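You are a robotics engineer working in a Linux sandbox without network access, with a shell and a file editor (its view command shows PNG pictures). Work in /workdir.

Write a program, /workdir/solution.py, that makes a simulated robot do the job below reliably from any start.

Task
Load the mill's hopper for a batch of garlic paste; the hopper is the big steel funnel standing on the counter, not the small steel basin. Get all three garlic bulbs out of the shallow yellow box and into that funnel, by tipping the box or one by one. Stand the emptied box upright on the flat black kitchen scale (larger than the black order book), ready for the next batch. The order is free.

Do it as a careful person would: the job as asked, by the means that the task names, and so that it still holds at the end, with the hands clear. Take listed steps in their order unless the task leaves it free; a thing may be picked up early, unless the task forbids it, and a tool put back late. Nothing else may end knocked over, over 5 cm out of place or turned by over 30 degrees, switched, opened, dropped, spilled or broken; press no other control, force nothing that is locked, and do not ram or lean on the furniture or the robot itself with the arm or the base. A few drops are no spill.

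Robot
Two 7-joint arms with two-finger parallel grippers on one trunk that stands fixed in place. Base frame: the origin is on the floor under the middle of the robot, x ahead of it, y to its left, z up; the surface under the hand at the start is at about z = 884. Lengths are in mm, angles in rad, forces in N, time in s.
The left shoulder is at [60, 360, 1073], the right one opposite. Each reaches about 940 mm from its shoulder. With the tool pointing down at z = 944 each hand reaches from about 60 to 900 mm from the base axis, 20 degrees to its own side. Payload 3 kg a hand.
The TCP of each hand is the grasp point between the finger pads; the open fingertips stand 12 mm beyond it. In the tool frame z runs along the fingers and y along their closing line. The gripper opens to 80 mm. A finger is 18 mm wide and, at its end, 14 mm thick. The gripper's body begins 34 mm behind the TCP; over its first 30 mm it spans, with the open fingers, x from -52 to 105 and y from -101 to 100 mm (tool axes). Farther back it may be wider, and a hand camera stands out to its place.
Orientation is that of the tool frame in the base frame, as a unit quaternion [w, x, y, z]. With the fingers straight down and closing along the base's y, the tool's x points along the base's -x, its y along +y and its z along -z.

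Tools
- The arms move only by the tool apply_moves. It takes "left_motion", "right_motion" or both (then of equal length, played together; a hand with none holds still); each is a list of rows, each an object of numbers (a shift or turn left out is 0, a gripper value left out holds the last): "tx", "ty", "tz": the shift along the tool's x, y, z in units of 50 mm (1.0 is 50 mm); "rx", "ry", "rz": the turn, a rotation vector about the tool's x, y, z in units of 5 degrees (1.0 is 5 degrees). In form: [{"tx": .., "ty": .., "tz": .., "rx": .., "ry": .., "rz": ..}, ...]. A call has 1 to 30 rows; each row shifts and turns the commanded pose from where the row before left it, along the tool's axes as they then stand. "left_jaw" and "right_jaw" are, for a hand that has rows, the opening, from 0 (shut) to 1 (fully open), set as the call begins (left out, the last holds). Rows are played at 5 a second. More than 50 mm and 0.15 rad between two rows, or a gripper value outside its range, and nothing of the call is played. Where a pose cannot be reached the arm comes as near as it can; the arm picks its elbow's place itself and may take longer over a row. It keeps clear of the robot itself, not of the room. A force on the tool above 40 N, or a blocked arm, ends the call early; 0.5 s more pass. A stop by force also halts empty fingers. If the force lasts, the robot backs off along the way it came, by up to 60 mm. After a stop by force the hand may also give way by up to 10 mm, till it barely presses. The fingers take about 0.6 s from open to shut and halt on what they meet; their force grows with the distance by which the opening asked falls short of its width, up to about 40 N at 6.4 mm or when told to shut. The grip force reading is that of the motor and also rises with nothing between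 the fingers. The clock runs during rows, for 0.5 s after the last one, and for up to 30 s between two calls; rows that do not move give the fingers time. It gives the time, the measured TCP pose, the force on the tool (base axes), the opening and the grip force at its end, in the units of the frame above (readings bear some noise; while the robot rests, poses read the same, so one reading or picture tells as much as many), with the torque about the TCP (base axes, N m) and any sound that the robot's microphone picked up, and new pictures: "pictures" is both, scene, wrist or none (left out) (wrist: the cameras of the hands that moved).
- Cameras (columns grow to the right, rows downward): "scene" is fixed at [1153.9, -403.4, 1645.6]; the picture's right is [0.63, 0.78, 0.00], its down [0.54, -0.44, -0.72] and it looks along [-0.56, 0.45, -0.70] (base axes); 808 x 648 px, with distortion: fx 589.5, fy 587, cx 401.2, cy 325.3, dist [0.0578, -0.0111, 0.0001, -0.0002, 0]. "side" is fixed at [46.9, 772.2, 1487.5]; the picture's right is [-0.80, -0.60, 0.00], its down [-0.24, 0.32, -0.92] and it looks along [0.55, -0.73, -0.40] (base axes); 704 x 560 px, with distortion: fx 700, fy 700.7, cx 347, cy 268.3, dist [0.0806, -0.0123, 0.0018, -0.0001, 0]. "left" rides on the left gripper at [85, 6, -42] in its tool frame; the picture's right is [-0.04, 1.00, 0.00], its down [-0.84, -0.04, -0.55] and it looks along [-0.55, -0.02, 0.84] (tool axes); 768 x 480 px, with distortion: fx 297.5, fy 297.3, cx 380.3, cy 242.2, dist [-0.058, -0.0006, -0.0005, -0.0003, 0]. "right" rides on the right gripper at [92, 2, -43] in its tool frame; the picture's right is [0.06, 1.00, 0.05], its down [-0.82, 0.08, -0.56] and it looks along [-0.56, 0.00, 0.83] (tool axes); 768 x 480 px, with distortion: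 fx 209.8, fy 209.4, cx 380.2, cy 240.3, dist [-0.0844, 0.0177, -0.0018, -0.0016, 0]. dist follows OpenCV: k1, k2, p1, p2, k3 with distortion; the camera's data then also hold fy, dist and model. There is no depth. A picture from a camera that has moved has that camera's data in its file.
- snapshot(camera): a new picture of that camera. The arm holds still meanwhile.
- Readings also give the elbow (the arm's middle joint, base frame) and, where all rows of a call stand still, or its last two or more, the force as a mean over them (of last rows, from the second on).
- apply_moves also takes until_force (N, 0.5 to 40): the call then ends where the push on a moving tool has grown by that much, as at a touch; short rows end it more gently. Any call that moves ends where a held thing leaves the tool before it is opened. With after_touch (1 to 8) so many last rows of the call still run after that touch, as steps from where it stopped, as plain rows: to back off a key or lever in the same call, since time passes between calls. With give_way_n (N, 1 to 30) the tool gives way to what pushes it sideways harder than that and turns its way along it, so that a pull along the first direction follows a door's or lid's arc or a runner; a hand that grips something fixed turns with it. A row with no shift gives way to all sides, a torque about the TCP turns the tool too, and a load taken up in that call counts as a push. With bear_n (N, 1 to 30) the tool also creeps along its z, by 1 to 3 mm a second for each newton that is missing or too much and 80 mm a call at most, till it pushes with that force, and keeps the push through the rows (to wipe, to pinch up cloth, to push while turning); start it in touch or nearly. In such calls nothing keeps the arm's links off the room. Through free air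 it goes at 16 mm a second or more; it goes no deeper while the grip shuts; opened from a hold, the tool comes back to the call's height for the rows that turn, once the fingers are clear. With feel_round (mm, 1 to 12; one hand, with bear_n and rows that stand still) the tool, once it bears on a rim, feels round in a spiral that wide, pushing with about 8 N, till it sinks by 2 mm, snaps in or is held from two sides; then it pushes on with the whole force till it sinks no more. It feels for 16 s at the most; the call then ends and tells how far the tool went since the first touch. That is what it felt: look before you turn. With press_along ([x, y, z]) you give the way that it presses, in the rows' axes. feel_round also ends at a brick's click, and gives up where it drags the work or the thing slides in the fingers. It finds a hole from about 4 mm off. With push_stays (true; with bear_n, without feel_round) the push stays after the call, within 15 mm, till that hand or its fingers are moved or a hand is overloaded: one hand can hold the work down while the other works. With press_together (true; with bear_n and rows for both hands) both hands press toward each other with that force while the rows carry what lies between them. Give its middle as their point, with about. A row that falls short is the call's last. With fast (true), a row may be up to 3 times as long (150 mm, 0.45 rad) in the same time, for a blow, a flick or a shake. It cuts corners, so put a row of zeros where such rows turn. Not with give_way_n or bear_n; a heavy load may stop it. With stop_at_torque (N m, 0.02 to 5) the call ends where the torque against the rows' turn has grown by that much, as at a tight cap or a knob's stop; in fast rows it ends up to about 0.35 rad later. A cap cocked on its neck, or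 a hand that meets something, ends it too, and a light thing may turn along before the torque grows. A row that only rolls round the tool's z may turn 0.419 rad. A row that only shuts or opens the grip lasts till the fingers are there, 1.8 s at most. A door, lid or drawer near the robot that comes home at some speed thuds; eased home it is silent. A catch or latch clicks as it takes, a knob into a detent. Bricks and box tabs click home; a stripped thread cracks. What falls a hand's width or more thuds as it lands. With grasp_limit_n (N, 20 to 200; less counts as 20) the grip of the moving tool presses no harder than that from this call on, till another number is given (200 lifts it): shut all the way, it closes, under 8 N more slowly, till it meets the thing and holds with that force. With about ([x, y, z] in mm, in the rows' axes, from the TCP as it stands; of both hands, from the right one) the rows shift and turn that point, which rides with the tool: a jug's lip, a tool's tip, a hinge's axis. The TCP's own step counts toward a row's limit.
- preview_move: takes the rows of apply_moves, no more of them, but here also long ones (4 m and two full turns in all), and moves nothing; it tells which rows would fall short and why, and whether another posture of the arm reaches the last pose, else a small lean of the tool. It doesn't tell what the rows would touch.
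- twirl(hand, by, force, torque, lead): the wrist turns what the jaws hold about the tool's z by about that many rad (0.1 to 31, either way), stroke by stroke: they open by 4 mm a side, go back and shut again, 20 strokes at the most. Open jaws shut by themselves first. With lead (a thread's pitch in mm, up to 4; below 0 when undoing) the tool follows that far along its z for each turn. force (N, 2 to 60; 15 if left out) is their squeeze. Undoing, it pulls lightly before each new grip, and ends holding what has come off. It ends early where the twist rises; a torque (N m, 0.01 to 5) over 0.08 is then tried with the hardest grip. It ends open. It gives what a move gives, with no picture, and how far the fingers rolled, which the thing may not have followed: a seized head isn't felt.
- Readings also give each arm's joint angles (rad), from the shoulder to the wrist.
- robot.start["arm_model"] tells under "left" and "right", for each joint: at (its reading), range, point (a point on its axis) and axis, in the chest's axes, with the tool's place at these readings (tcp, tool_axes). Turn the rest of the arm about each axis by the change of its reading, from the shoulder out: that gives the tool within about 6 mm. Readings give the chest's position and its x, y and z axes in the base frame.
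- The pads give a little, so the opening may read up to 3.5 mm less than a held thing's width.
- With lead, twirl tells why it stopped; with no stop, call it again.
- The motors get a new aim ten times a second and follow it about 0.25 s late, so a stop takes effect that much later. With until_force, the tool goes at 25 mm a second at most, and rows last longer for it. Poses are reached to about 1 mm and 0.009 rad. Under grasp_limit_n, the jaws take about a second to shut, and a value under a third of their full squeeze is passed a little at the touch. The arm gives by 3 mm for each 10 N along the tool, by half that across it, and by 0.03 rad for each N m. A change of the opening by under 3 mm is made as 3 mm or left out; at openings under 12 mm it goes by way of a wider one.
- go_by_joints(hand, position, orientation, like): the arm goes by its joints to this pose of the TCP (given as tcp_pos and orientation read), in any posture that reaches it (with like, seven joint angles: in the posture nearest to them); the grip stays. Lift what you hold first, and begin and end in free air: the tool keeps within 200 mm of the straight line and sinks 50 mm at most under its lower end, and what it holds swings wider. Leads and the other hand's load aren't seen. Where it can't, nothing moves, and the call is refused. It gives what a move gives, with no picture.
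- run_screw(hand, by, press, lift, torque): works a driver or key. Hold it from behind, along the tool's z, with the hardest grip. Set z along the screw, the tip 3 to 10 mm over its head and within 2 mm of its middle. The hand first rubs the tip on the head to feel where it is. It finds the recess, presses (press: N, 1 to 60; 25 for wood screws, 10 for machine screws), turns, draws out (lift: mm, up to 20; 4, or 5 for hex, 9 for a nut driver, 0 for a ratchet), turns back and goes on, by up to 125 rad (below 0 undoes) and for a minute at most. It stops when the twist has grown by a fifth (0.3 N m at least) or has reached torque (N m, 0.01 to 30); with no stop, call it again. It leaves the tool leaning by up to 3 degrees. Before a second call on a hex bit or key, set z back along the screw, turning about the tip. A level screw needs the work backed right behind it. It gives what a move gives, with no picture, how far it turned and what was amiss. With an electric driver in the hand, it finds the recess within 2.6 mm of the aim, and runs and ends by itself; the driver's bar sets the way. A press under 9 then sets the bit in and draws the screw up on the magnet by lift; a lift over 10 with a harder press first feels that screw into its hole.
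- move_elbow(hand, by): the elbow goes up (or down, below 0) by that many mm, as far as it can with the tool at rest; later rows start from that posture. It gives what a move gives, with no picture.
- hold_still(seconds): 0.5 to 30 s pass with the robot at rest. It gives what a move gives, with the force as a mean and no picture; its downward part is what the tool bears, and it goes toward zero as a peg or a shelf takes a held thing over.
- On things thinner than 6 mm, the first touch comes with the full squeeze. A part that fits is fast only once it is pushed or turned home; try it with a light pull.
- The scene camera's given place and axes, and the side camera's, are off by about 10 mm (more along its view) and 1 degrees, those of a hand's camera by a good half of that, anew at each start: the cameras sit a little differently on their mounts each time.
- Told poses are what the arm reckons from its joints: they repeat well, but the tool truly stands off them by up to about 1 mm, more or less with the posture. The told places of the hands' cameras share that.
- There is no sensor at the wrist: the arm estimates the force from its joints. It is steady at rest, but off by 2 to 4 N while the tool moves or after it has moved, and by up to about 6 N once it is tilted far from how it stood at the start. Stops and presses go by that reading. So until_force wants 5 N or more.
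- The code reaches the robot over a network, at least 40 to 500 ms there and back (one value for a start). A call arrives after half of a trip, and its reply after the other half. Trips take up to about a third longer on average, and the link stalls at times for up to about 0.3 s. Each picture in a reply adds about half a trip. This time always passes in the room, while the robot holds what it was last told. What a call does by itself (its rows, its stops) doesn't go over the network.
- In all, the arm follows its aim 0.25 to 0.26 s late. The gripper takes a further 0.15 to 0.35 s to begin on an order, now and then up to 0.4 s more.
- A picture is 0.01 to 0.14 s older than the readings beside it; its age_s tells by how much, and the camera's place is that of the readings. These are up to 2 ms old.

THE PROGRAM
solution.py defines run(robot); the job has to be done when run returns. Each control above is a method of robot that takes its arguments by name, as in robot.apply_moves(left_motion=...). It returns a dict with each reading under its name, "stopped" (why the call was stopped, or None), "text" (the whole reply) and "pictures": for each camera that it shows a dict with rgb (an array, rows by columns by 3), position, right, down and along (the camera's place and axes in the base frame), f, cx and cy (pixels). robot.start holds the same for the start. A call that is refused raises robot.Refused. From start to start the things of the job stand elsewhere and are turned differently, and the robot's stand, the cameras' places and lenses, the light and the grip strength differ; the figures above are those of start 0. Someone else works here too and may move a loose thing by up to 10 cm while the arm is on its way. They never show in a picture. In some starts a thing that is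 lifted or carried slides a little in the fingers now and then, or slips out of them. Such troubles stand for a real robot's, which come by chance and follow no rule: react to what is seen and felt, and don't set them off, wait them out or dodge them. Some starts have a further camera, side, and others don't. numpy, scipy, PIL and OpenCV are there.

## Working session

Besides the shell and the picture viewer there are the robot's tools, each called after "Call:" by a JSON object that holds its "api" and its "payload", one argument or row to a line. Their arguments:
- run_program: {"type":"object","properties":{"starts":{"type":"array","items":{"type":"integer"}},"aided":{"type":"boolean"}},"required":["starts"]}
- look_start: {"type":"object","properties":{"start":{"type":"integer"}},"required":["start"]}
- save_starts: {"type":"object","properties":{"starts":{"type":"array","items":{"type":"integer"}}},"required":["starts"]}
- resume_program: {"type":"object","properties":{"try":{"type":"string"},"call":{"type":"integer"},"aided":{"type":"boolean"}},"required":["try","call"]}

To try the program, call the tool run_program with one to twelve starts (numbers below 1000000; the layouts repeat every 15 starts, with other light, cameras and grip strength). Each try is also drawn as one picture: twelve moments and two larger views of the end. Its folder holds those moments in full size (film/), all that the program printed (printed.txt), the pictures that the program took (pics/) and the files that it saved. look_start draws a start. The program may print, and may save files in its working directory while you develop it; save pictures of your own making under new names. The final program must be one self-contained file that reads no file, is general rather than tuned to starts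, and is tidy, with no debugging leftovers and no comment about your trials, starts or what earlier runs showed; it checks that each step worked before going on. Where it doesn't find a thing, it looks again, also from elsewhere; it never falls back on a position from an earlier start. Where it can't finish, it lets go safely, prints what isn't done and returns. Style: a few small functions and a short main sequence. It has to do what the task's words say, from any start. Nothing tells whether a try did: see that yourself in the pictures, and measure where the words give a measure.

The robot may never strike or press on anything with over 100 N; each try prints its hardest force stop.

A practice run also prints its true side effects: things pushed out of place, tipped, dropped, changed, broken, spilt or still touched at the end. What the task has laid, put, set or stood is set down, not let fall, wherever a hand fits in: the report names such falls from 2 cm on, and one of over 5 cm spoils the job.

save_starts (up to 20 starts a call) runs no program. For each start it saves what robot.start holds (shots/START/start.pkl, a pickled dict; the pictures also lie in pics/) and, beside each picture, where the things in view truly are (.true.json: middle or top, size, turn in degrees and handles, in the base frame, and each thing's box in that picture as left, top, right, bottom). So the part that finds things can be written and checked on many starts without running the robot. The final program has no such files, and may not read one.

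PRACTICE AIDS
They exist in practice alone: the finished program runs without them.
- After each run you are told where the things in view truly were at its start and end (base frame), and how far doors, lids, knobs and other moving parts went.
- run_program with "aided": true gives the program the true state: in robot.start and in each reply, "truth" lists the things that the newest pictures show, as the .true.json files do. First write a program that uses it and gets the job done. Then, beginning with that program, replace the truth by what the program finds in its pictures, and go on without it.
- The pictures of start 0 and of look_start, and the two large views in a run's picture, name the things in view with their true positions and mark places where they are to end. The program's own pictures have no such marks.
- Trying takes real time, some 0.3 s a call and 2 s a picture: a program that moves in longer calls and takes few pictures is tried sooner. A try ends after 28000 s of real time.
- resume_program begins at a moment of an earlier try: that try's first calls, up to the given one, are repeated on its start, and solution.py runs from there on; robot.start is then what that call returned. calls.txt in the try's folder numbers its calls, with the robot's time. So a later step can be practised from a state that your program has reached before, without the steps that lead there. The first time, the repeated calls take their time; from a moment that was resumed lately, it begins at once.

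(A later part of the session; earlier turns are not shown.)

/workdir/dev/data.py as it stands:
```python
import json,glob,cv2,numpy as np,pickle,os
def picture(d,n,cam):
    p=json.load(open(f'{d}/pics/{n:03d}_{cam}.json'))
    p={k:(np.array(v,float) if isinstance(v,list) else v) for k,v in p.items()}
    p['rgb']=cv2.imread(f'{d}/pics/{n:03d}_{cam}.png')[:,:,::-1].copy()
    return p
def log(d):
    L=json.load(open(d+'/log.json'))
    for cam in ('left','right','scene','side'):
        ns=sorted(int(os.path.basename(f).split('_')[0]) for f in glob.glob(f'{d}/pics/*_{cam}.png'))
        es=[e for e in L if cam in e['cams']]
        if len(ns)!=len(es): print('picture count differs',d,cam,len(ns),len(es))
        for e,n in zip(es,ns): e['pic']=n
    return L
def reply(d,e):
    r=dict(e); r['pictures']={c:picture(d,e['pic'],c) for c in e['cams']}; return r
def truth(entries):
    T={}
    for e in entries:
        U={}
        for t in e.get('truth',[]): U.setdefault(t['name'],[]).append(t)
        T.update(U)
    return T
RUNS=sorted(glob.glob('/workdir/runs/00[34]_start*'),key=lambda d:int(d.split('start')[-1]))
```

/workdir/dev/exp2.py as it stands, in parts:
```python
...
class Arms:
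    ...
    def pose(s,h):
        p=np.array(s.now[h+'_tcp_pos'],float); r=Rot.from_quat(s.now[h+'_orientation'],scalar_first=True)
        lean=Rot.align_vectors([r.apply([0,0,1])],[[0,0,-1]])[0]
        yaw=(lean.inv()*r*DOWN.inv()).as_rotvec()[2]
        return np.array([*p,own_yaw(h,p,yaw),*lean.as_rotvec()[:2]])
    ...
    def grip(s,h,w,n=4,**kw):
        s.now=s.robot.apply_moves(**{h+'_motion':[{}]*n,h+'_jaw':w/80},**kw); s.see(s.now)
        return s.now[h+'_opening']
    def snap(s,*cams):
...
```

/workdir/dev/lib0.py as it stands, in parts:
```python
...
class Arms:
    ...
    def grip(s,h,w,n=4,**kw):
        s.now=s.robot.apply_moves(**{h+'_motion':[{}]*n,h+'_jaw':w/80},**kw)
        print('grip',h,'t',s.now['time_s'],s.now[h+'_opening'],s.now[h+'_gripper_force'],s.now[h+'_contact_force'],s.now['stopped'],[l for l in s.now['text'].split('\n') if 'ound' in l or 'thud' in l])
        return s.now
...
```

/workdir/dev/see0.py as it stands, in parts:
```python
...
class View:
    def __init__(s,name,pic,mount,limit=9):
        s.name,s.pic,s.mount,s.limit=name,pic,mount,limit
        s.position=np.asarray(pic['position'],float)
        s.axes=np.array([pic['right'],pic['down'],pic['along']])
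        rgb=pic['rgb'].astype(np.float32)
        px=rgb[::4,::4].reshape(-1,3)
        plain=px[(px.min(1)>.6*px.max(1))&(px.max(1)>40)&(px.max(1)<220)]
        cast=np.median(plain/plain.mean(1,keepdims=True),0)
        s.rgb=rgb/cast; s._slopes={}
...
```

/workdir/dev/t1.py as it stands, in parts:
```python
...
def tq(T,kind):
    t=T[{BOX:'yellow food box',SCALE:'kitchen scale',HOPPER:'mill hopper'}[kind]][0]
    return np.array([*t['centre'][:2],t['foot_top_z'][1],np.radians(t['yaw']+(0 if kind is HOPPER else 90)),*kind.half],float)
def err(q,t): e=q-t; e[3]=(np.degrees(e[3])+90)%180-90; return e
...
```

```bash
cd /workdir/dev; cat > part1.py <<'E'
"""Put three garlic bulbs into the mill's hopper and stand their box on the scale.

Things are found by matching their outlines with the edges in the pictures.  A first
survey fits the outlines and the cameras' mounts together; after that each thing is
looked at again just before the hand goes to it.  Lengths are in mm, angles in rad.
A hand's pose is (x, y, z, yaw, lean along x, lean along y), all angles zero with the
fingers straight down and the hand's camera on the robot's side.
"""
import itertools
from dataclasses import dataclass

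import cv2
import numpy as np
from scipy import ndimage
from scipy.optimize import least_squares
from scipy.spatial.transform import Rotation

UP = np.array([0.0, 0.0, 1.0])
SIDE = {"left": 1, "right": -1}
CELL = 2.5          # grain of the top views in which outlines are searched
SEEN = 0.5          # share of an outline that a picture has to show
MOUNT_DOUBT = np.array([4, 4, 7, 0.007, 0.007, 0.007])      # twice that for a fixed camera


# ---------------------------------------------------------------- things

@dataclass(frozen=True)
class Kind:
    name: str
    half: tuple     # usual half length and half width of the outline
    height: float   # of the outline over the thing's foot
    mix: tuple      # weights of red, green and blue under which the thing stands out
    round: bool


BOX = Kind("box", (110, 75), 31, (0.5, 0.5, -1), False)
SCALE = Kind("scale", (110, 85), 17, (-0.33, -0.33, -0.33), False)
HOPPER = Kind("hopper", (84.5, 84.5), 111, (0.33, 0.33, 0.33), True)
BULB = Kind("bulb", (26, 26), 20, (0, 0, 1), True)


def unit(angle):
    return np.stack([np.cos(angle), np.sin(angle), np.zeros_like(angle)], -1)


def normed(vectors):
    return vectors / (np.linalg.norm(vectors, axis=-1, keepdims=True) + 1e-9)


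def apart(a, b):
    """Level distance."""
    return np.hypot(a[..., 0] - b[..., 0], a[..., 1] - b[..., 1])


def wrap(angle, period=2 * np.pi):
    return (angle + period / 2) % period - period / 2


def grid(*axes):
    return np.stack(np.meshgrid(*axes, indexing="ij"), -1)


class Thing:
    """An outline in space: middle, yaw, half length and width, and its slopes along both."""

    def __init__(self, kind, centre, yaw=0.0, half=None):
        self.kind = kind
        self.values = np.r_[centre, yaw, kind.half if half is None else half, 0.0, 0.0]

    centre = property(lambda self: self.values[:3])
    yaw = property(lambda self: self.values[3])
    half = property(lambda self: self.values[4:6])
    foot = property(lambda self: self.values[2] - self.kind.height)

    def moved(self, shift=0.0, turn=0.0):
        return Thing(self.kind, self.centre + shift, self.yaw + turn, self.half)

    def axes(self):
        return unit(self.yaw + np.array([0, np.pi / 2])) + np.outer(self.values[6:], UP)

    def outside(self, points):
        """How far points lie outside the outline, seen from above."""
        if self.kind.round:
            return apart(points, self.centre) - self.half.mean()
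        return (abs((points - self.centre)[..., :2] @ self.axes()[:, :2].T) - self.half).max(-1)

    def outline(self, eye=None):
        """Points round the outline and their outward normals; a bulb's outline faces the eye."""
        if self.kind.round:
            points = normals = unit(np.arange(48) * np.pi / 24)[:, :2]
        else:
            normals = np.repeat([[1, 0], [0, 1], [-1, 0], [0, -1]], 12, 0)
            along = np.tile(np.linspace(-0.78, 0.78, 12), 4)[:, None]
            points = normals + along * normals[:, ::-1]
        axes = self.axes()
        if self.kind is BULB and eye is not None:
            sight = normed(eye - self.centre)
            level = unit(np.arctan2(sight[0], -sight[1]))
            axes = np.array([level, np.cross(sight, level)])
        return self.centre + (points * self.half) @ axes, normals @ axes, np.cross(*axes)


# ---------------------------------------------------------------- seeing

def sample(image, pixels):
    return cv2.remap(image, pixels.astype(np.float32), None, cv2.INTER_LINEAR)


def blur(image, sigma):
    return cv2.GaussianBlur(image, (0, 0), sigma)


class View:
    """A picture, its camera and the correction of that camera's mount (shift and turn)."""

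    def __init__(self, name, picture, mount, hidden_from=None):
        self.name, self.picture, self.mount = name, picture, mount
        self.eye = np.asarray(picture["position"], float)
        self.axes = np.array([picture["right"], picture["down"], picture["along"]])
        self.lowest = np.inf
        if hidden_from is not None:
            _, down, along = self.axes @ (hidden_from - self.eye)
            self.lowest = down / along
        colours = picture["rgb"][::4, ::4].reshape(-1, 3) + 1.0
        self.cast = np.median(colours / colours.mean(1, keepdims=True), 0).astype(np.float32)
        self.details = {}

    def project(self, points):
        """Pixels of points, and whether they are in the picture and clear of the own fingers."""
        axes = cv2.Rodrigues(self.mount[3:])[0] @ self.axes
        local = (points - self.eye) @ axes.T + self.mount[:3]
        x, y = np.moveaxis(local[..., :2] / np.maximum(local[..., 2:], 1), -1, 0).clip(-2, 2)
        camera = self.picture
        k1, k2, p1, p2, k3 = camera.get("dist", np.zeros(5))
        r = x * x + y * y
        gain = 1 + r * (k1 + r * (k2 + r * k3)) + 2 * p1 * y + 2 * p2 * x
        u = camera["cx"] + camera["f"] * (x * gain + p2 * r)
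        v = camera["cy"] + camera.get("fy", camera["f"]) * (y * gain + p1 * r)
        rows, columns = camera["rgb"].shape[:2]
        inside = (u > 4) & (u < columns - 5) & (v > 4) & (v < rows - 5)
        return np.stack([u, v], -1), inside & (r < 2.8) & (y < self.lowest)

    def detail(self, kind):
        """The picture in a kind's colour mix, without grain, soft shadows and glare."""
        if kind not in self.details:
            mixed = self.picture["rgb"] @ (np.float32(kind.mix) / self.cast)
            self.details[kind] = blur(mixed, 1) - blur(mixed, 5)
        return self.details[kind]

    def colours(self, points):
        """Hue, saturation and value at rows of points; all zero where they are out of sight."""
        pixels, visible = self.project(points)
        rgb = sample(blur(self.picture["rgb"], 1), pixels) / self.cast * visible[..., None]
        return cv2.split(cv2.cvtColor(rgb / 255, cv2.COLOR_RGB2HSV))

    def yellow(self, points):
        hue, saturation, value = self.colours(points)
        return (abs(hue - 60) < 16) & (saturation > 0.3) & (value > 0.15)


def edges(thing, view, band):
    """The best edge within band pixels of each outline point.

    Gives the points' pixels and normals, the edges' offsets along these (nan where
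    there is none) and which points are in sight.
    """
    points, normals, axis = thing.outline(view.eye)
    pixels, visible = view.project(points)
    if not thing.kind.round:
        visible &= (normals * (view.eye - points)).sum(1) < 8
    tangent = normed(view.project(points + np.cross(axis, normals))[0] - pixels)[:, None]
    outward = tangent[..., ::-1] * [-1, 1]
    offsets = np.linspace(-band, band, 61)
    line, image = pixels[:, None] + offsets[:, None] * outward, view.detail(thing.kind)
    across = sample(image, line - outward) - sample(image, line + outward)
    askew = abs(sample(image, line - tangent) - sample(image, line + tangent))
    strength = abs(across) if thing.kind.round else across
    best = (strength * (1 - 0.4 * (offsets / band) ** 2)).argmax(1)
    sharp = (strength - 1.5 * askew)[np.arange(len(best)), best] > 2
    return pixels, outward[:, 0], np.where(visible & sharp, offsets[best], np.nan), visible


def support(thing, views):
    """For each view the share of the outline that lies on edges, best view first."""
    shares = []
    for view in views:
        millimetre = view.picture["f"] / np.linalg.norm(view.eye - thing.centre)
        slack = 1 + millimetre * (3 if thing.kind is BULB else 1)
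        _, _, offsets, visible = edges(thing, view, 2.5 * slack)
        shares.append((abs(offsets) < slack).sum() / (visible.sum() + 10))
    return np.sort(shares)[::-1]


def fit(things, views, doubt, bands, mounts=None):
    """Draw outlines, and the given camera mounts, onto the edges within ever narrower bands."""
    mounts = mounts or {}
    unknowns = [thing.values for thing in things] + list(mounts.values())
    start = np.concatenate([thing.values for thing in things] + [np.zeros(6) for _ in mounts])
    spread = np.concatenate([doubt for _ in things]
                            + [MOUNT_DOUBT * (1 if name in SIDE else 2) for name in mounts])

    def misfit(change, targets, tolerance):
        parts = np.split(start + change * spread, np.cumsum([len(u) for u in unknowns]))
        for unknown, part in zip(unknowns, parts):
            unknown[:] = part
        gaps = [((view.project(thing.outline(view.eye)[0])[0] - pixels) * outward).sum(1) - offsets
                for thing, view, pixels, outward, offsets in targets]
        gaps = np.nan_to_num(np.ravel(gaps)) / tolerance
        return np.r_[tolerance * np.sign(gaps) * np.sqrt(np.log1p(gaps ** 2)), change]

    for band in bands:
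        targets = [(thing, view, *edges(thing, view, band)[:3]) for thing in things for view in views]
        targets = [target for target in targets if np.isfinite(target[-1]).sum() > 5]
        change = (np.concatenate(unknowns) - start) / spread
        result = least_squares(misfit, change, args=(targets, band / 5), max_nfev=10)
        misfit(result.x, targets, 1)


def directions(vectors, kind):
    """Edge directions in a form whose dot product tells how well two agree.

    Steel and garlic may be lighter or darker than their ground, so only the line counts.
    """
    x, y = vectors[..., 0], vectors[..., 1]
    lines = [x * x - y * y, 2 * x * y]
    return np.stack(lines if kind.round else lines + [2 * x, 2 * y], -1).astype(np.float32)


def top_view(kind, view, cells):
    """The edge directions of a picture, laid onto a level grid of cells."""
    pixels, visible = view.project(cells)
    fall = -np.stack(np.gradient(blur(sample(view.detail(kind), pixels), 0.7)), -1)
    fall *= (visible / np.sqrt(blur((fall ** 2).sum(-1), 3) + 2))[..., None]
    if not kind.round:
        fall[(normed(fall) * (view.eye - cells)[..., :2]).sum(-1) > 40] = 0
    return blur(directions(fall, kind), 1.5)


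def search(thing, views, reach, turns=(0,), count=1):
    """The best places for an outline within reach of where it is, at the same height."""
    rim = int(np.hypot(*thing.half) / CELL) + 1
    steps = int(reach / CELL)
    span = CELL * np.arange(-steps - rim, steps + rim + 1)
    cells = thing.centre + grid(span, span, [0])[:, :, 0]
    field = sum(top_view(thing.kind, view, cells) for view in views)
    scores = []
    for turn in turns:
        points, normals, _ = thing.moved(turn=turn).outline()
        rows, columns, _ = np.round((points - thing.centre) / CELL).astype(int).T + rim
        stencil = np.zeros_like(field[:2 * rim + 1, :2 * rim + 1])
        stencil[rows, columns] = directions(normals, thing.kind)
        scores.append(cv2.matchTemplate(field, stencil, cv2.TM_CCORR))
    best, turn = np.max(scores, 0), np.take(turns, np.argmax(scores, 0))
    peaks = np.argwhere(best == ndimage.maximum_filter(best, 21))
    peaks = peaks[np.argsort(-best[tuple(peaks.T)])[:count]]
    search.scores = best[tuple(peaks.T)] / 48 #DEV
    return [thing.moved(CELL * np.array([i - steps, j - steps, 0]), turn[i, j]) for i, j in peaks]


def yellow_spot(views):
    """The place in front of the robot that most pictures show as yellow."""
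    cells = grid(np.arange(250, 1100, 12), np.arange(-650, 650, 12), np.arange(700, 1080, 10))
    votes = sum(view.yellow(cells.reshape(len(cells), -1, 3)) for view in views)
    votes = ndimage.uniform_filter(votes.reshape(cells.shape[:3]) ** 2.0, (15, 15, 1))
    return cells[np.unravel_index(votes.argmax(), votes.shape)]


def face_display(scale, views):
    """Turn the scale's outline so that its length points at the display and the tare button."""
    def brightness(end):
        patch = grid(end * np.linspace(0.7, 0.86, 5), np.linspace(-0.3, 0.3, 9)) * scale.half
        values = [np.median(view.colours(scale.centre + patch @ scale.axes())[2]) for view in views]
        return np.array(values)

    ahead, behind = brightness(1), brightness(-1)
    face_display.votes = np.sign(ahead - behind)[ahead * behind > 0] #DEV
    if np.sign(ahead - behind)[ahead * behind > 0].sum() < 0:
        scale.values[3] += np.pi


def find_all(views, mounts):
    """Box, scale and hopper, wherever they stand; corrects the cameras' mounts as well."""
    doubt = [30, 30, 30, 0.3, 5, 5, 1e-4, 1e-4]
    turns = np.arange(0, np.pi, 0.1)
    box, = search(Thing(BOX, yellow_spot(views) + UP * BOX.height / 2), views, 80, turns)
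    fit([box], views, [30, 30, 30, 0.3, 1, 1, 1e-4, 1e-4], (30, 15, 6), mounts)
    middle = np.array([650, 0, box.foot])
    scale, = search(Thing(SCALE, middle + UP * SCALE.height), views, 560, turns)
    hopper, = search(Thing(HOPPER, middle + UP * HOPPER.height), views, 560)
    fit([box, scale, hopper], views, doubt, (12, 6, 3), mounts)
    face_display(scale, views)
    return box, scale, hopper
E
cat > tools.py <<'E'
from data import *; from part1 import *; import time,sys
sys.path.append('/workdir'); from montage import montage
np.set_printoptions(suppress=True,precision=1,linewidth=200)
NAME={'box':'yellow food box','scale':'kitchen scale','hopper':'mill hopper'}
def tq(T,kind):
    t=T[NAME[kind.name]][0]
    return Thing(kind,[*t['centre'][:2],t['foot_top_z'][0]+kind.height],np.radians(t['yaw']-90))
def err(a,T):
    e=(a.values-tq(T,a.kind).values)[:6]; e[3]=0 if a.kind.round else np.degrees(wrap(e[3],np.pi*(2 if a.kind.name=='scale' else 1))); return e
def views_of(r,mounts,last):
    last.update({k:v for k,v in r.items() if k.startswith(('left_','right_'))})
    out=[]
    for c,p in r['pictures'].items():
        hid=None
        if c in SIDE:
            hold=35<last[c+'_opening']<60 and last[c+'_gripper_force']>5
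            hid=np.array(last[c+'_tcp_pos'])+Rotation.from_quat(last[c+'_orientation'],scalar_first=True).apply([25,0,27] if hold else [9,0,18])
        out.append(View(c,p,mounts.setdefault(c,np.zeros(6)),hid))
    return out
def draw(v,things):
    im=v.picture['rgb'][:,:,::-1].copy()
    for t in things:
        px,_,off,ok=edges(t,v,6)
        for p,o in zip(px[ok],off[ok]): cv2.circle(im,tuple(np.round(p).astype(int)),2,(0,255,0) if abs(o)<3 else (0,0,255),-1)
    return im
E
cat > t3.py <<'E'
from tools import *
import part1
S=part1.search
def s2(thing,views,reach,turns=(0,),count=1):
    r=S(thing,views,reach,turns,8); sc=part1.search.scores
    far=[s for t,s in zip(r,sc) if apart(t.centre,r[0].centre)>30]
    s2.m.append(f'{sc[0]:.1f}/{(far+[0])[0]:.1f}'); return r[:count]
part1.search=s2
out={}
for d in RUNS:
    L=log(d); T=truth(L[:8]); mounts={}; last={}; s2.m=[]
    V=[v for e in L[:7] for v in views_of(reply(d,e),mounts,last)]
    t=time.time(); p=yellow_spot(V[:3])-tq(T,BOX).centre
    th=find_all(V,mounts)
    print(d[-7:],round(time.time()-t,1),p,*s2.m,*[err(a,T) for a in th],[round(float(support(a,V)[2]),2) for a in th],int(abs(face_display.votes.sum())),len(face_display.votes))
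    out[d]=(mounts,[a.values for a in th])
pickle.dump(out,open('cal.pkl','wb'))
E
python3 t3.py
```

```text
_start1 8.8 [ -2.  18. -15.] 13.0/10.7 19.0/11.5 5.1/1.2 [-1.8 -0.7  1.7  0.4 -1.  -0.5] [-0.3 -1.   0.   0.4  0.2 -0.6] [-1.6 -1.1 -0.3  0.  -0.2  0.2] [0.76, 0.71, 0.71] 8 10
_start2 7.5 [-13.  24.  -3.] 6.3/3.9 12.8/8.9 6.0/1.2 [-0.2  0.4  1.3 -0.4 -0.2 -0.4] [ 0.1  0.6  1.3 -0.6 -0.5 -0.4] [ 1.   0.3  0.8  0.  -0.7  0.6] [0.71, 0.68, 0.71] 9 9
_start3 8.1 [-15.  -9.   3.] 11.0/10.9 19.6/12.3 8.6/2.0 [-0.4  0.   0.7  0.1  0.1  0.1] [ 0.4 -1.3  0.6 -0.2 -0.1 -0.4] [-0.6 -0.3  0.5  0.   0.9  0.5] [0.71, 0.78, 0.74] 8 8
_start4 6.9 [  2. -21. -11.] 10.6/6.6 21.5/7.3 5.4/1.2 [-0.5  0.2 -1.7  0.4 -0.  -0.6] [-0.3  1.1 -1.2 -0.2 -0.4 -0.6] [ 1.1 -1.7 -0.4  0.   0.1  0.4] [0.71, 0.71, 0.69] 8 10
_start5 8.2 [ -2. -21. -28.] 15.1/8.7 21.5/13.9 3.7/1.6 [ 0.   0.2 -0.1  0.4  0.3 -0.1] [-0.6 -0.1  0.4 -0.1 -0.4 -0.5] [ 0.2  0.2  0.1  0.  -0.4 -1.5] [0.78, 0.78, 0.65] 9 9
_start6 7.0 [  4. -28. -13.] 10.6/6.6 20.8/7.7 4.7/1.1 [-1.2  0.4  0.3  0.2 -1.6 -2.2] [ 0.9  0.1 -0.7  0.1 -0.8 -0.7] [-0.1  0.5 -2.   0.  -0.6  0.6] [0.71, 0.71, 0.62] 5 7
_start7 7.1 [ 4. 34.  3.] 3.7/3.1 8.8/8.6 2.1/1.5 [ 9.  -0.  -7.2  0.5  2.4  2.2] [179.   58.4  -1.6  80.3  -1.7  -8.3] [ 2.2 -1.  -0.7  0.   0.5 -0.5] [0.52, 0.47, 0.58] 1 9
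_start8 7.2 [  7.  17. -26.] 7.8/5.5 23.9/12.1 4.3/1.6 [-1.3  0.6 -2.9  0.1  0.2 -1. ] [ 0.1 -0.6 -2.3 -0.  -1.  -0.5] [ 0.3 -0.1 -1.3  0.   1.  -0.4] [0.62, 0.76, 0.66] 6 8
_start9 7.0 [ -1.  21. -18.] 7.9/6.4 22.6/10.9 3.9/1.5 [-0.2 -0.2 -1.7  0.2  0.4 -0. ] [-0.7 -0.2 -1.3  0.4 -0.  -0.2] [-0.4  0.7 -1.3  0.   1.1  1.3] [0.71, 0.76, 0.55] 7 7
start10 6.7 [-4. 24. -6.] 14.6/7.7 24.5/8.5 5.9/2.1 [-1.5 -0.9 -0.4  0.6  0.2 -0.5] [-1.3 -0.3 -0.1 -0.4 -0.6 -0.6] [-1.  -0.9  0.8  0.   0.2 -0.9] [0.71, 0.76, 0.69] 6 8
start11 7.0 [-6.  4.  2.] 14.4/9.0 13.4/8.1 7.5/1.7 [-0.8  0.2  1.2  0.5 -0.7 -0.6] [-1.6 -0.2  2.  -0.1 -1.1  0.1] [-0.6  0.5  1.5  0.   0.1 -0.6] [0.78, 0.71, 0.71] 8 8
start12 7.7 [-5.  9. -7.] 6.6/4.4 20.6/11.4 5.7/1.6 [-1.2  0.4  1.6 -0.2 -1.4 -0.8] [-1.  -0.2  1.   0.3 -0.8 -1.3] [ 0.2 -0.4  1.9  0.  -0.7 -0.6] [0.68, 0.72, 0.76] 9 9
start13 6.6 [-14.  10.   2.] 12.3/5.9 15.1/9.8 6.6/1.3 [-0.4 -0.6  0.1 -0.4  0.1  0.3] [ 0.5  0.4  1.  -0.3 -0.7 -0.8] [ 0.6 -0.7  0.4  0.   0.1  0.2] [0.78, 0.71, 0.78] 9 9
start14 7.1 [ 3. 20.  1.] 7.8/5.5 14.8/9.4 6.4/1.3 [-0.5 -1.   2.5 -0.6 -0.5 -1.2] [ 0.5 -0.2  2.7  0.3 -1.  -0.9] [ 0.6 -1.2  1.1  0.  -0.1  0.5] [0.71, 0.65, 0.72] 9 9
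start15 7.2 [ 59. -11. -95.] 4.2/4.0 20.2/11.9 3.9/1.4 [-20.2 -36.7  -1.2  89.6 -16.7  -2.4] [ 0.2 -0.  -0.5 -0.4 -0.5 -0.4] [ 0.8 -0.1 -0.1  0.  -0.6 -0.6] [0.57, 0.72, 0.67] 8 8
start18 8.6 [ -3. -21.  -7.] 12.7/7.1 19.8/8.5 7.7/1.5 [-0.2 -0.5  2.7 -0.   0.3  0.3] [ 0.8 -1.1  3.7 -0.2 -0.6 -0.4] [-0.2 -0.8  2.4  0.  -0.1 -0.2] [0.74, 0.71, 0.67] 10 10
```

```bash
cd /workdir && ls -la . dev runs | head -100
```

```text
.:
total 60
drwxr-xr-x  8 agent agent 4096 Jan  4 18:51 .
drwxr-xr-x 22 root  root  4096 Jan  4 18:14 ..
drwxr-xr-x  2 agent agent 4096 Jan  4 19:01 dev
-rw-r--r--  1 agent agent 1057 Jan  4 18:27 lamp.py
-rw-r--r--  1 agent agent  598 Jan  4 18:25 montage.py
drwxr-xr-x  2 agent agent 4096 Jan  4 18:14 pics
drwxr-xr-x 19 agent agent 4096 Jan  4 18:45 runs
drwxr-xr-x 22 agent agent 4096 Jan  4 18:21 shots
-rw-r--r--  1 agent agent 8819 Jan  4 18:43 solution.py
drwxr-xr-x  3 agent agent 4096 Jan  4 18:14 start0
-rw-r--r--  1 agent agent  680 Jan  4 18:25 tr.py
drwxr-xr-x  2 agent agent 4096 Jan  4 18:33 v

dev:
total 92
drwxr-xr-x 2 agent agent  4096 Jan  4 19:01 .
drwxr-xr-x 8 agent agent  4096 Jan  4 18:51 ..
-rw-r--r-- 1 agent agent 10705 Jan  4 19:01 cal.pkl
-rw-r--r-- 1 agent agent  1029 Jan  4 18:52 data.py
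-rw-r--r-- 1 agent agent   812 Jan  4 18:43 events.py
-rw-r--r-- 1 agent agent  2707 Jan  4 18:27 exp1.py
-rw-r--r-- 1 agent agent  7837 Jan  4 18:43 exp2.py
-rw-r--r-- 1 agent agent  1159 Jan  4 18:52 hue.py
-rw-r--r-- 1 agent agent  2293 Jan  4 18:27 lib0.py
-rw-r--r-- 1 agent agent   982 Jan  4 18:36 logwrap.py
-rw-r--r-- 1 agent agent 13318 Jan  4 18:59 part1.py
-rw-r--r-- 1 agent agent  6750 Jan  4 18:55 see0.py
-rw-r--r-- 1 agent agent  1385 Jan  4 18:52 t1.py
-rw-r--r-- 1 agent agent  1140 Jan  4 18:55 t2.py
-rw-r--r-- 1 agent agent   794 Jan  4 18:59 t3.py
-rw-r--r-- 1 agent agent  1306 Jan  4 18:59 tools.py

runs:
total 76
drwxr-xr-x 19 agent agent 4096 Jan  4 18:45 .
drwxr-xr-x  8 agent agent 4096 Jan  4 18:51 ..
drwxr-xr-x  4 agent agent 4096 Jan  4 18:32 002_start0
drwxr-xr-x  4 agent agent 4096 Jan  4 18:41 003_start1
drwxr-xr-x  4 agent agent 4096 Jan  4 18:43 003_start2
drwxr-xr-x  4 agent agent 4096 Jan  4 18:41 003_start3
drwxr-xr-x  4 agent agent 4096 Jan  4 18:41 003_start4
drwxr-xr-x  4 agent agent 4096 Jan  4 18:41 003_start5
drwxr-xr-x  4 agent agent 4096 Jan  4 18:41 003_start6
drwxr-xr-x  4 agent agent 4096 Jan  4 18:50 004_start10
drwxr-xr-x  4 agent agent 4096 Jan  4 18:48 004_start11
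drwxr-xr-x  4 agent agent 4096 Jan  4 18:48 004_start12
drwxr-xr-x  4 agent agent 4096 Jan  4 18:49 004_start13
drwxr-xr-x  4 agent agent 4096 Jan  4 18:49 004_start14
drwxr-xr-x  4 agent agent 4096 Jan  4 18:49 004_start15
drwxr-xr-x  4 agent agent 4096 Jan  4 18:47 004_start18
drwxr-xr-x  4 agent agent 4096 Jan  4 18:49 004_start7
drwxr-xr-x  4 agent agent 4096 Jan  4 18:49 004_start8
drwxr-xr-x  4 agent agent 4096 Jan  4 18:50 004_start9
```

```bash
cd /workdir && cat dev/part1.py
```

```text
"""Put three garlic bulbs into the mill's hopper and stand their box on the scale.

Things are found by matching their outlines with the edges in the pictures.  A first
survey fits the outlines and the cameras' mounts together; after that each thing is
looked at again just before the hand goes to it.  Lengths are in mm, angles in rad.
A hand's pose is (x, y, z, yaw, lean along x, lean along y), all angles zero with the
fingers straight down and the hand's camera on the robot's side.
"""
import itertools
from dataclasses import dataclass

import cv2
import numpy as np
from scipy import ndimage
from scipy.optimize import least_squares
from scipy.spatial.transform import Rotation

UP = np.array([0.0, 0.0, 1.0])
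SIDE = {"left": 1, "right": -1}
CELL = 2.5          # grain of the top views in which outlines are searched
SEEN = 0.5          # share of an outline that a picture has to show
MOUNT_DOUBT = np.array([4, 4, 7, 0.007, 0.007, 0.007])      # twice that for a fixed camera


# ---------------------------------------------------------------- things

@dataclass(frozen=True)
class Kind:
    name: str
    half: tuple     # usual half length and half width of the outline
    height: float   # of the outline over the thing's foot
    mix: tuple      # weights of red, green and blue under which the thing stands out
    round: bool


BOX = Kind("box", (110, 75), 31, (0.5, 0.5, -1), False)
SCALE = Kind("scale", (110, 85), 17, (-0.33, -0.33, -0.33), False)
HOPPER = Kind("hopper", (84.5, 84.5), 111, (0.33, 0.33, 0.33), True)
BULB = Kind("bulb", (26, 26), 20, (0, 0, 1), True)


def unit(angle):
    return np.stack([np.cos(angle), np.sin(angle), np.zeros_like(angle)], -1)


def normed(vectors):
    return vectors / (np.linalg.norm(vectors, axis=-1, keepdims=True) + 1e-9)


def apart(a, b):
    """Level distance."""
    return np.hypot(a[..., 0] - b[..., 0], a[..., 1] - b[..., 1])


def wrap(angle, period=2 * np.pi):
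    return (angle + period / 2) % period - period / 2


def grid(*axes):
    return np.stack(np.meshgrid(*axes, indexing="ij"), -1)


class Thing:
    """An outline in space: middle, yaw, half length and width, and its slopes along both."""

    def __init__(self, kind, centre, yaw=0.0, half=None):
        self.kind = kind
        self.values = np.r_[centre, yaw, kind.half if half is None else half, 0.0, 0.0]

    centre = property(lambda self: self.values[:3])
    yaw = property(lambda self: self.values[3])
    half = property(lambda self: self.values[4:6])
    foot = property(lambda self: self.values[2] - self.kind.height)

    def moved(self, shift=0.0, turn=0.0):
        return Thing(self.kind, self.centre + shift, self.yaw + turn, self.half)

    def axes(self):
        return unit(self.yaw + np.array([0, np.pi / 2])) + np.outer(self.values[6:], UP)

    def outside(self, points):
        """How far points lie outside the outline, seen from above."""
        if self.kind.round:
            return apart(points, self.centre) - self.half.mean()
        return (abs((points - self.centre)[..., :2] @ self.axes()[:, :2].T) - self.half).max(-1)

    def outline(self, eye=None):
        """Points round the outline and their outward normals; a bulb's outline faces the eye."""
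        if self.kind.round:
            points = normals = unit(np.arange(48) * np.pi / 24)[:, :2]
        else:
            normals = np.repeat([[1, 0], [0, 1], [-1, 0], [0, -1]], 12, 0)
            along = np.tile(np.linspace(-0.78, 0.78, 12), 4)[:, None]
            points = normals + along * normals[:, ::-1]
        axes = self.axes()
        if self.kind is BULB and eye is not None:
            sight = normed(eye - self.centre)
            level = unit(np.arctan2(sight[0], -sight[1]))
            axes = np.array([level, np.cross(sight, level)])
        return self.centre + (points * self.half) @ axes, normals @ axes, np.cross(*axes)


# ---------------------------------------------------------------- seeing

def sample(image, pixels):
    return cv2.remap(image, pixels.astype(np.float32), None, cv2.INTER_LINEAR)


def blur(image, sigma):
    return cv2.GaussianBlur(image, (0, 0), sigma)


class View:
    """A picture, its camera and the correction of that camera's mount (shift and turn)."""

    def __init__(self, name, picture, mount, hidden_from=None):
        self.name, self.picture, self.mount = name, picture, mount
        self.eye = np.asarray(picture["position"], float)
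        self.axes = np.array([picture["right"], picture["down"], picture["along"]])
        self.lowest = np.inf
        if hidden_from is not None:
            _, down, along = self.axes @ (hidden_from - self.eye)
            self.lowest = down / along
        colours = picture["rgb"][::4, ::4].reshape(-1, 3) + 1.0
        self.cast = np.median(colours / colours.mean(1, keepdims=True), 0).astype(np.float32)
        self.details = {}

    def project(self, points):
        """Pixels of points, and whether they are in the picture and clear of the own fingers."""
        axes = cv2.Rodrigues(self.mount[3:])[0] @ self.axes
        local = (points - self.eye) @ axes.T + self.mount[:3]
        x, y = np.moveaxis(local[..., :2] / np.maximum(local[..., 2:], 1), -1, 0).clip(-2, 2)
        camera = self.picture
        k1, k2, p1, p2, k3 = camera.get("dist", np.zeros(5))
        r = x * x + y * y
        gain = 1 + r * (k1 + r * (k2 + r * k3)) + 2 * p1 * y + 2 * p2 * x
        u = camera["cx"] + camera["f"] * (x * gain + p2 * r)
        v = camera["cy"] + camera.get("fy", camera["f"]) * (y * gain + p1 * r)
        rows, columns = camera["rgb"].shape[:2]
        inside = (u > 4) & (u < columns - 5) & (v > 4) & (v < rows - 5)
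        return np.stack([u, v], -1), inside & (r < 2.8) & (y < self.lowest)

    def detail(self, kind):
        """The picture in a kind's colour mix, without grain, soft shadows and glare."""
        if kind not in self.details:
            mixed = self.picture["rgb"] @ (np.float32(kind.mix) / self.cast)
            self.details[kind] = blur(mixed, 1) - blur(mixed, 5)
        return self.details[kind]

    def colours(self, points):
        """Hue, saturation and value at rows of points; all zero where they are out of sight."""
        pixels, visible = self.project(points)
        rgb = sample(blur(self.picture["rgb"], 1), pixels) / self.cast * visible[..., None]
        return cv2.split(cv2.cvtColor(rgb / 255, cv2.COLOR_RGB2HSV))

    def yellow(self, points):
        hue, saturation, value = self.colours(points)
        return (abs(hue - 60) < 16) & (saturation > 0.3) & (value > 0.15)


def edges(thing, view, band):
    """The best edge within band pixels of each outline point.

    Gives the points' pixels and normals, the edges' offsets along these (nan where
    there is none) and which points are in sight.
    """
    points, normals, axis = thing.outline(view.eye)
    pixels, visible = view.project(points)
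    if not thing.kind.round:
        visible &= (normals * (view.eye - points)).sum(1) < 8
    tangent = normed(view.project(points + np.cross(axis, normals))[0] - pixels)[:, None]
    outward = tangent[..., ::-1] * [-1, 1]
    offsets = np.linspace(-band, band, 61)
    line, image = pixels[:, None] + offsets[:, None] * outward, view.detail(thing.kind)
    across = sample(image, line - outward) - sample(image, line + outward)
    askew = abs(sample(image, line - tangent) - sample(image, line + tangent))
    strength = abs(across) if thing.kind.round else across
    best = (strength * (1 - 0.4 * (offsets / band) ** 2)).argmax(1)
    sharp = (strength - 1.5 * askew)[np.arange(len(best)), best] > 2
    return pixels, outward[:, 0], np.where(visible & sharp, offsets[best], np.nan), visible


def support(thing, views):
    """For each view the share of the outline that lies on edges, best view first."""
    shares = []
    for view in views:
        millimetre = view.picture["f"] / np.linalg.norm(view.eye - thing.centre)
        slack = 1 + millimetre * (3 if thing.kind is BULB else 1)
        _, _, offsets, visible = edges(thing, view, 2.5 * slack)
        shares.append((abs(offsets) < slack).sum() / (visible.sum() + 10))
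    return np.sort(shares)[::-1]


def fit(things, views, doubt, bands, mounts=None):
    """Draw outlines, and the given camera mounts, onto the edges within ever narrower bands."""
    mounts = mounts or {}
    unknowns = [thing.values for thing in things] + list(mounts.values())
    start = np.concatenate([thing.values for thing in things] + [np.zeros(6) for _ in mounts])
    spread = np.concatenate([doubt for _ in things]
                            + [MOUNT_DOUBT * (1 if name in SIDE else 2) for name in mounts])

    def misfit(change, targets, tolerance):
        parts = np.split(start + change * spread, np.cumsum([len(u) for u in unknowns]))
        for unknown, part in zip(unknowns, parts):
            unknown[:] = part
        gaps = [((view.project(thing.outline(view.eye)[0])[0] - pixels) * outward).sum(1) - offsets
                for thing, view, pixels, outward, offsets in targets]
        gaps = np.nan_to_num(np.ravel(gaps)) / tolerance
        return np.r_[tolerance * np.sign(gaps) * np.sqrt(np.log1p(gaps ** 2)), change]

    for band in bands:
        targets = [(thing, view, *edges(thing, view, band)[:3]) for thing in things for view in views]
        targets = [target for target in targets if np.isfinite(target[-1]).sum() > 5]
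        change = (np.concatenate(unknowns) - start) / spread
        result = least_squares(misfit, change, args=(targets, band / 5), max_nfev=10)
        misfit(result.x, targets, 1)


def directions(vectors, kind):
    """Edge directions in a form whose dot product tells how well two agree.

    Steel and garlic may be lighter or darker than their ground, so only the line counts.
    """
    x, y = vectors[..., 0], vectors[..., 1]
    lines = [x * x - y * y, 2 * x * y]
    return np.stack(lines if kind.round else lines + [2 * x, 2 * y], -1).astype(np.float32)


def top_view(kind, view, cells):
    """The edge directions of a picture, laid onto a level grid of cells."""
    pixels, visible = view.project(cells)
    fall = -np.stack(np.gradient(blur(sample(view.detail(kind), pixels), 0.7)), -1)
    fall *= (visible / np.sqrt(blur((fall ** 2).sum(-1), 3) + 2))[..., None]
    if not kind.round:
        fall[(normed(fall) * (view.eye - cells)[..., :2]).sum(-1) > 40] = 0
    return blur(directions(fall, kind), 1.5)


def search(thing, views, reach, turns=(0,), count=1):
    """The best places for an outline within reach of where it is, at the same height."""
    rim = int(np.hypot(*thing.half) / CELL) + 1
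    steps = int(reach / CELL)
    span = CELL * np.arange(-steps - rim, steps + rim + 1)
    cells = thing.centre + grid(span, span, [0])[:, :, 0]
    field = sum(top_view(thing.kind, view, cells) for view in views)
    scores = []
    for turn in turns:
        points, normals, _ = thing.moved(turn=turn).outline()
        rows, columns, _ = np.round((points - thing.centre) / CELL).astype(int).T + rim
        stencil = np.zeros_like(field[:2 * rim + 1, :2 * rim + 1])
        stencil[rows, columns] = directions(normals, thing.kind)
        scores.append(cv2.matchTemplate(field, stencil, cv2.TM_CCORR))
    best, turn = np.max(scores, 0), np.take(turns, np.argmax(scores, 0))
    peaks = np.argwhere(best == ndimage.maximum_filter(best, 21))
    peaks = peaks[np.argsort(-best[tuple(peaks.T)])[:count]]
    search.scores = best[tuple(peaks.T)] / 48 #DEV
    return [thing.moved(CELL * np.array([i - steps, j - steps, 0]), turn[i, j]) for i, j in peaks]


def yellow_spot(views):
    """The place in front of the robot that most pictures show as yellow."""
    cells = grid(np.arange(250, 1100, 12), np.arange(-650, 650, 12), np.arange(700, 1080, 10))
    votes = sum(view.yellow(cells.reshape(len(cells), -1, 3)) for view in views)
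    votes = ndimage.uniform_filter(votes.reshape(cells.shape[:3]) ** 2.0, (15, 15, 1))
    return cells[np.unravel_index(votes.argmax(), votes.shape)]


def face_display(scale, views):
    """Turn the scale's outline so that its length points at the display and the tare button."""
    def brightness(end):
        patch = grid(end * np.linspace(0.7, 0.86, 5), np.linspace(-0.3, 0.3, 9)) * scale.half
        values = [np.median(view.colours(scale.centre + patch @ scale.axes())[2]) for view in views]
        return np.array(values)

    ahead, behind = brightness(1), brightness(-1)
    face_display.votes = np.sign(ahead - behind)[ahead * behind > 0] #DEV
    if np.sign(ahead - behind)[ahead * behind > 0].sum() < 0:
        scale.values[3] += np.pi


def find_all(views, mounts):
    """Box, scale and hopper, wherever they stand; corrects the cameras' mounts as well."""
    doubt = [30, 30, 30, 0.3, 5, 5, 1e-4, 1e-4]
    turns = np.arange(0, np.pi, 0.1)
    box, = search(Thing(BOX, yellow_spot(views) + UP * BOX.height / 2), views, 80, turns)
    fit([box], views, [30, 30, 30, 0.3, 1, 1, 1e-4, 1e-4], (30, 15, 6), mounts)
    middle = np.array([650, 0, box.foot])
    scale, = search(Thing(SCALE, middle + UP * SCALE.height), views, 560, turns)
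    hopper, = search(Thing(HOPPER, middle + UP * HOPPER.height), views, 560)
    fit([box, scale, hopper], views, doubt, (12, 6, 3), mounts)
    face_display(scale, views)
    return box, scale, hopper
```

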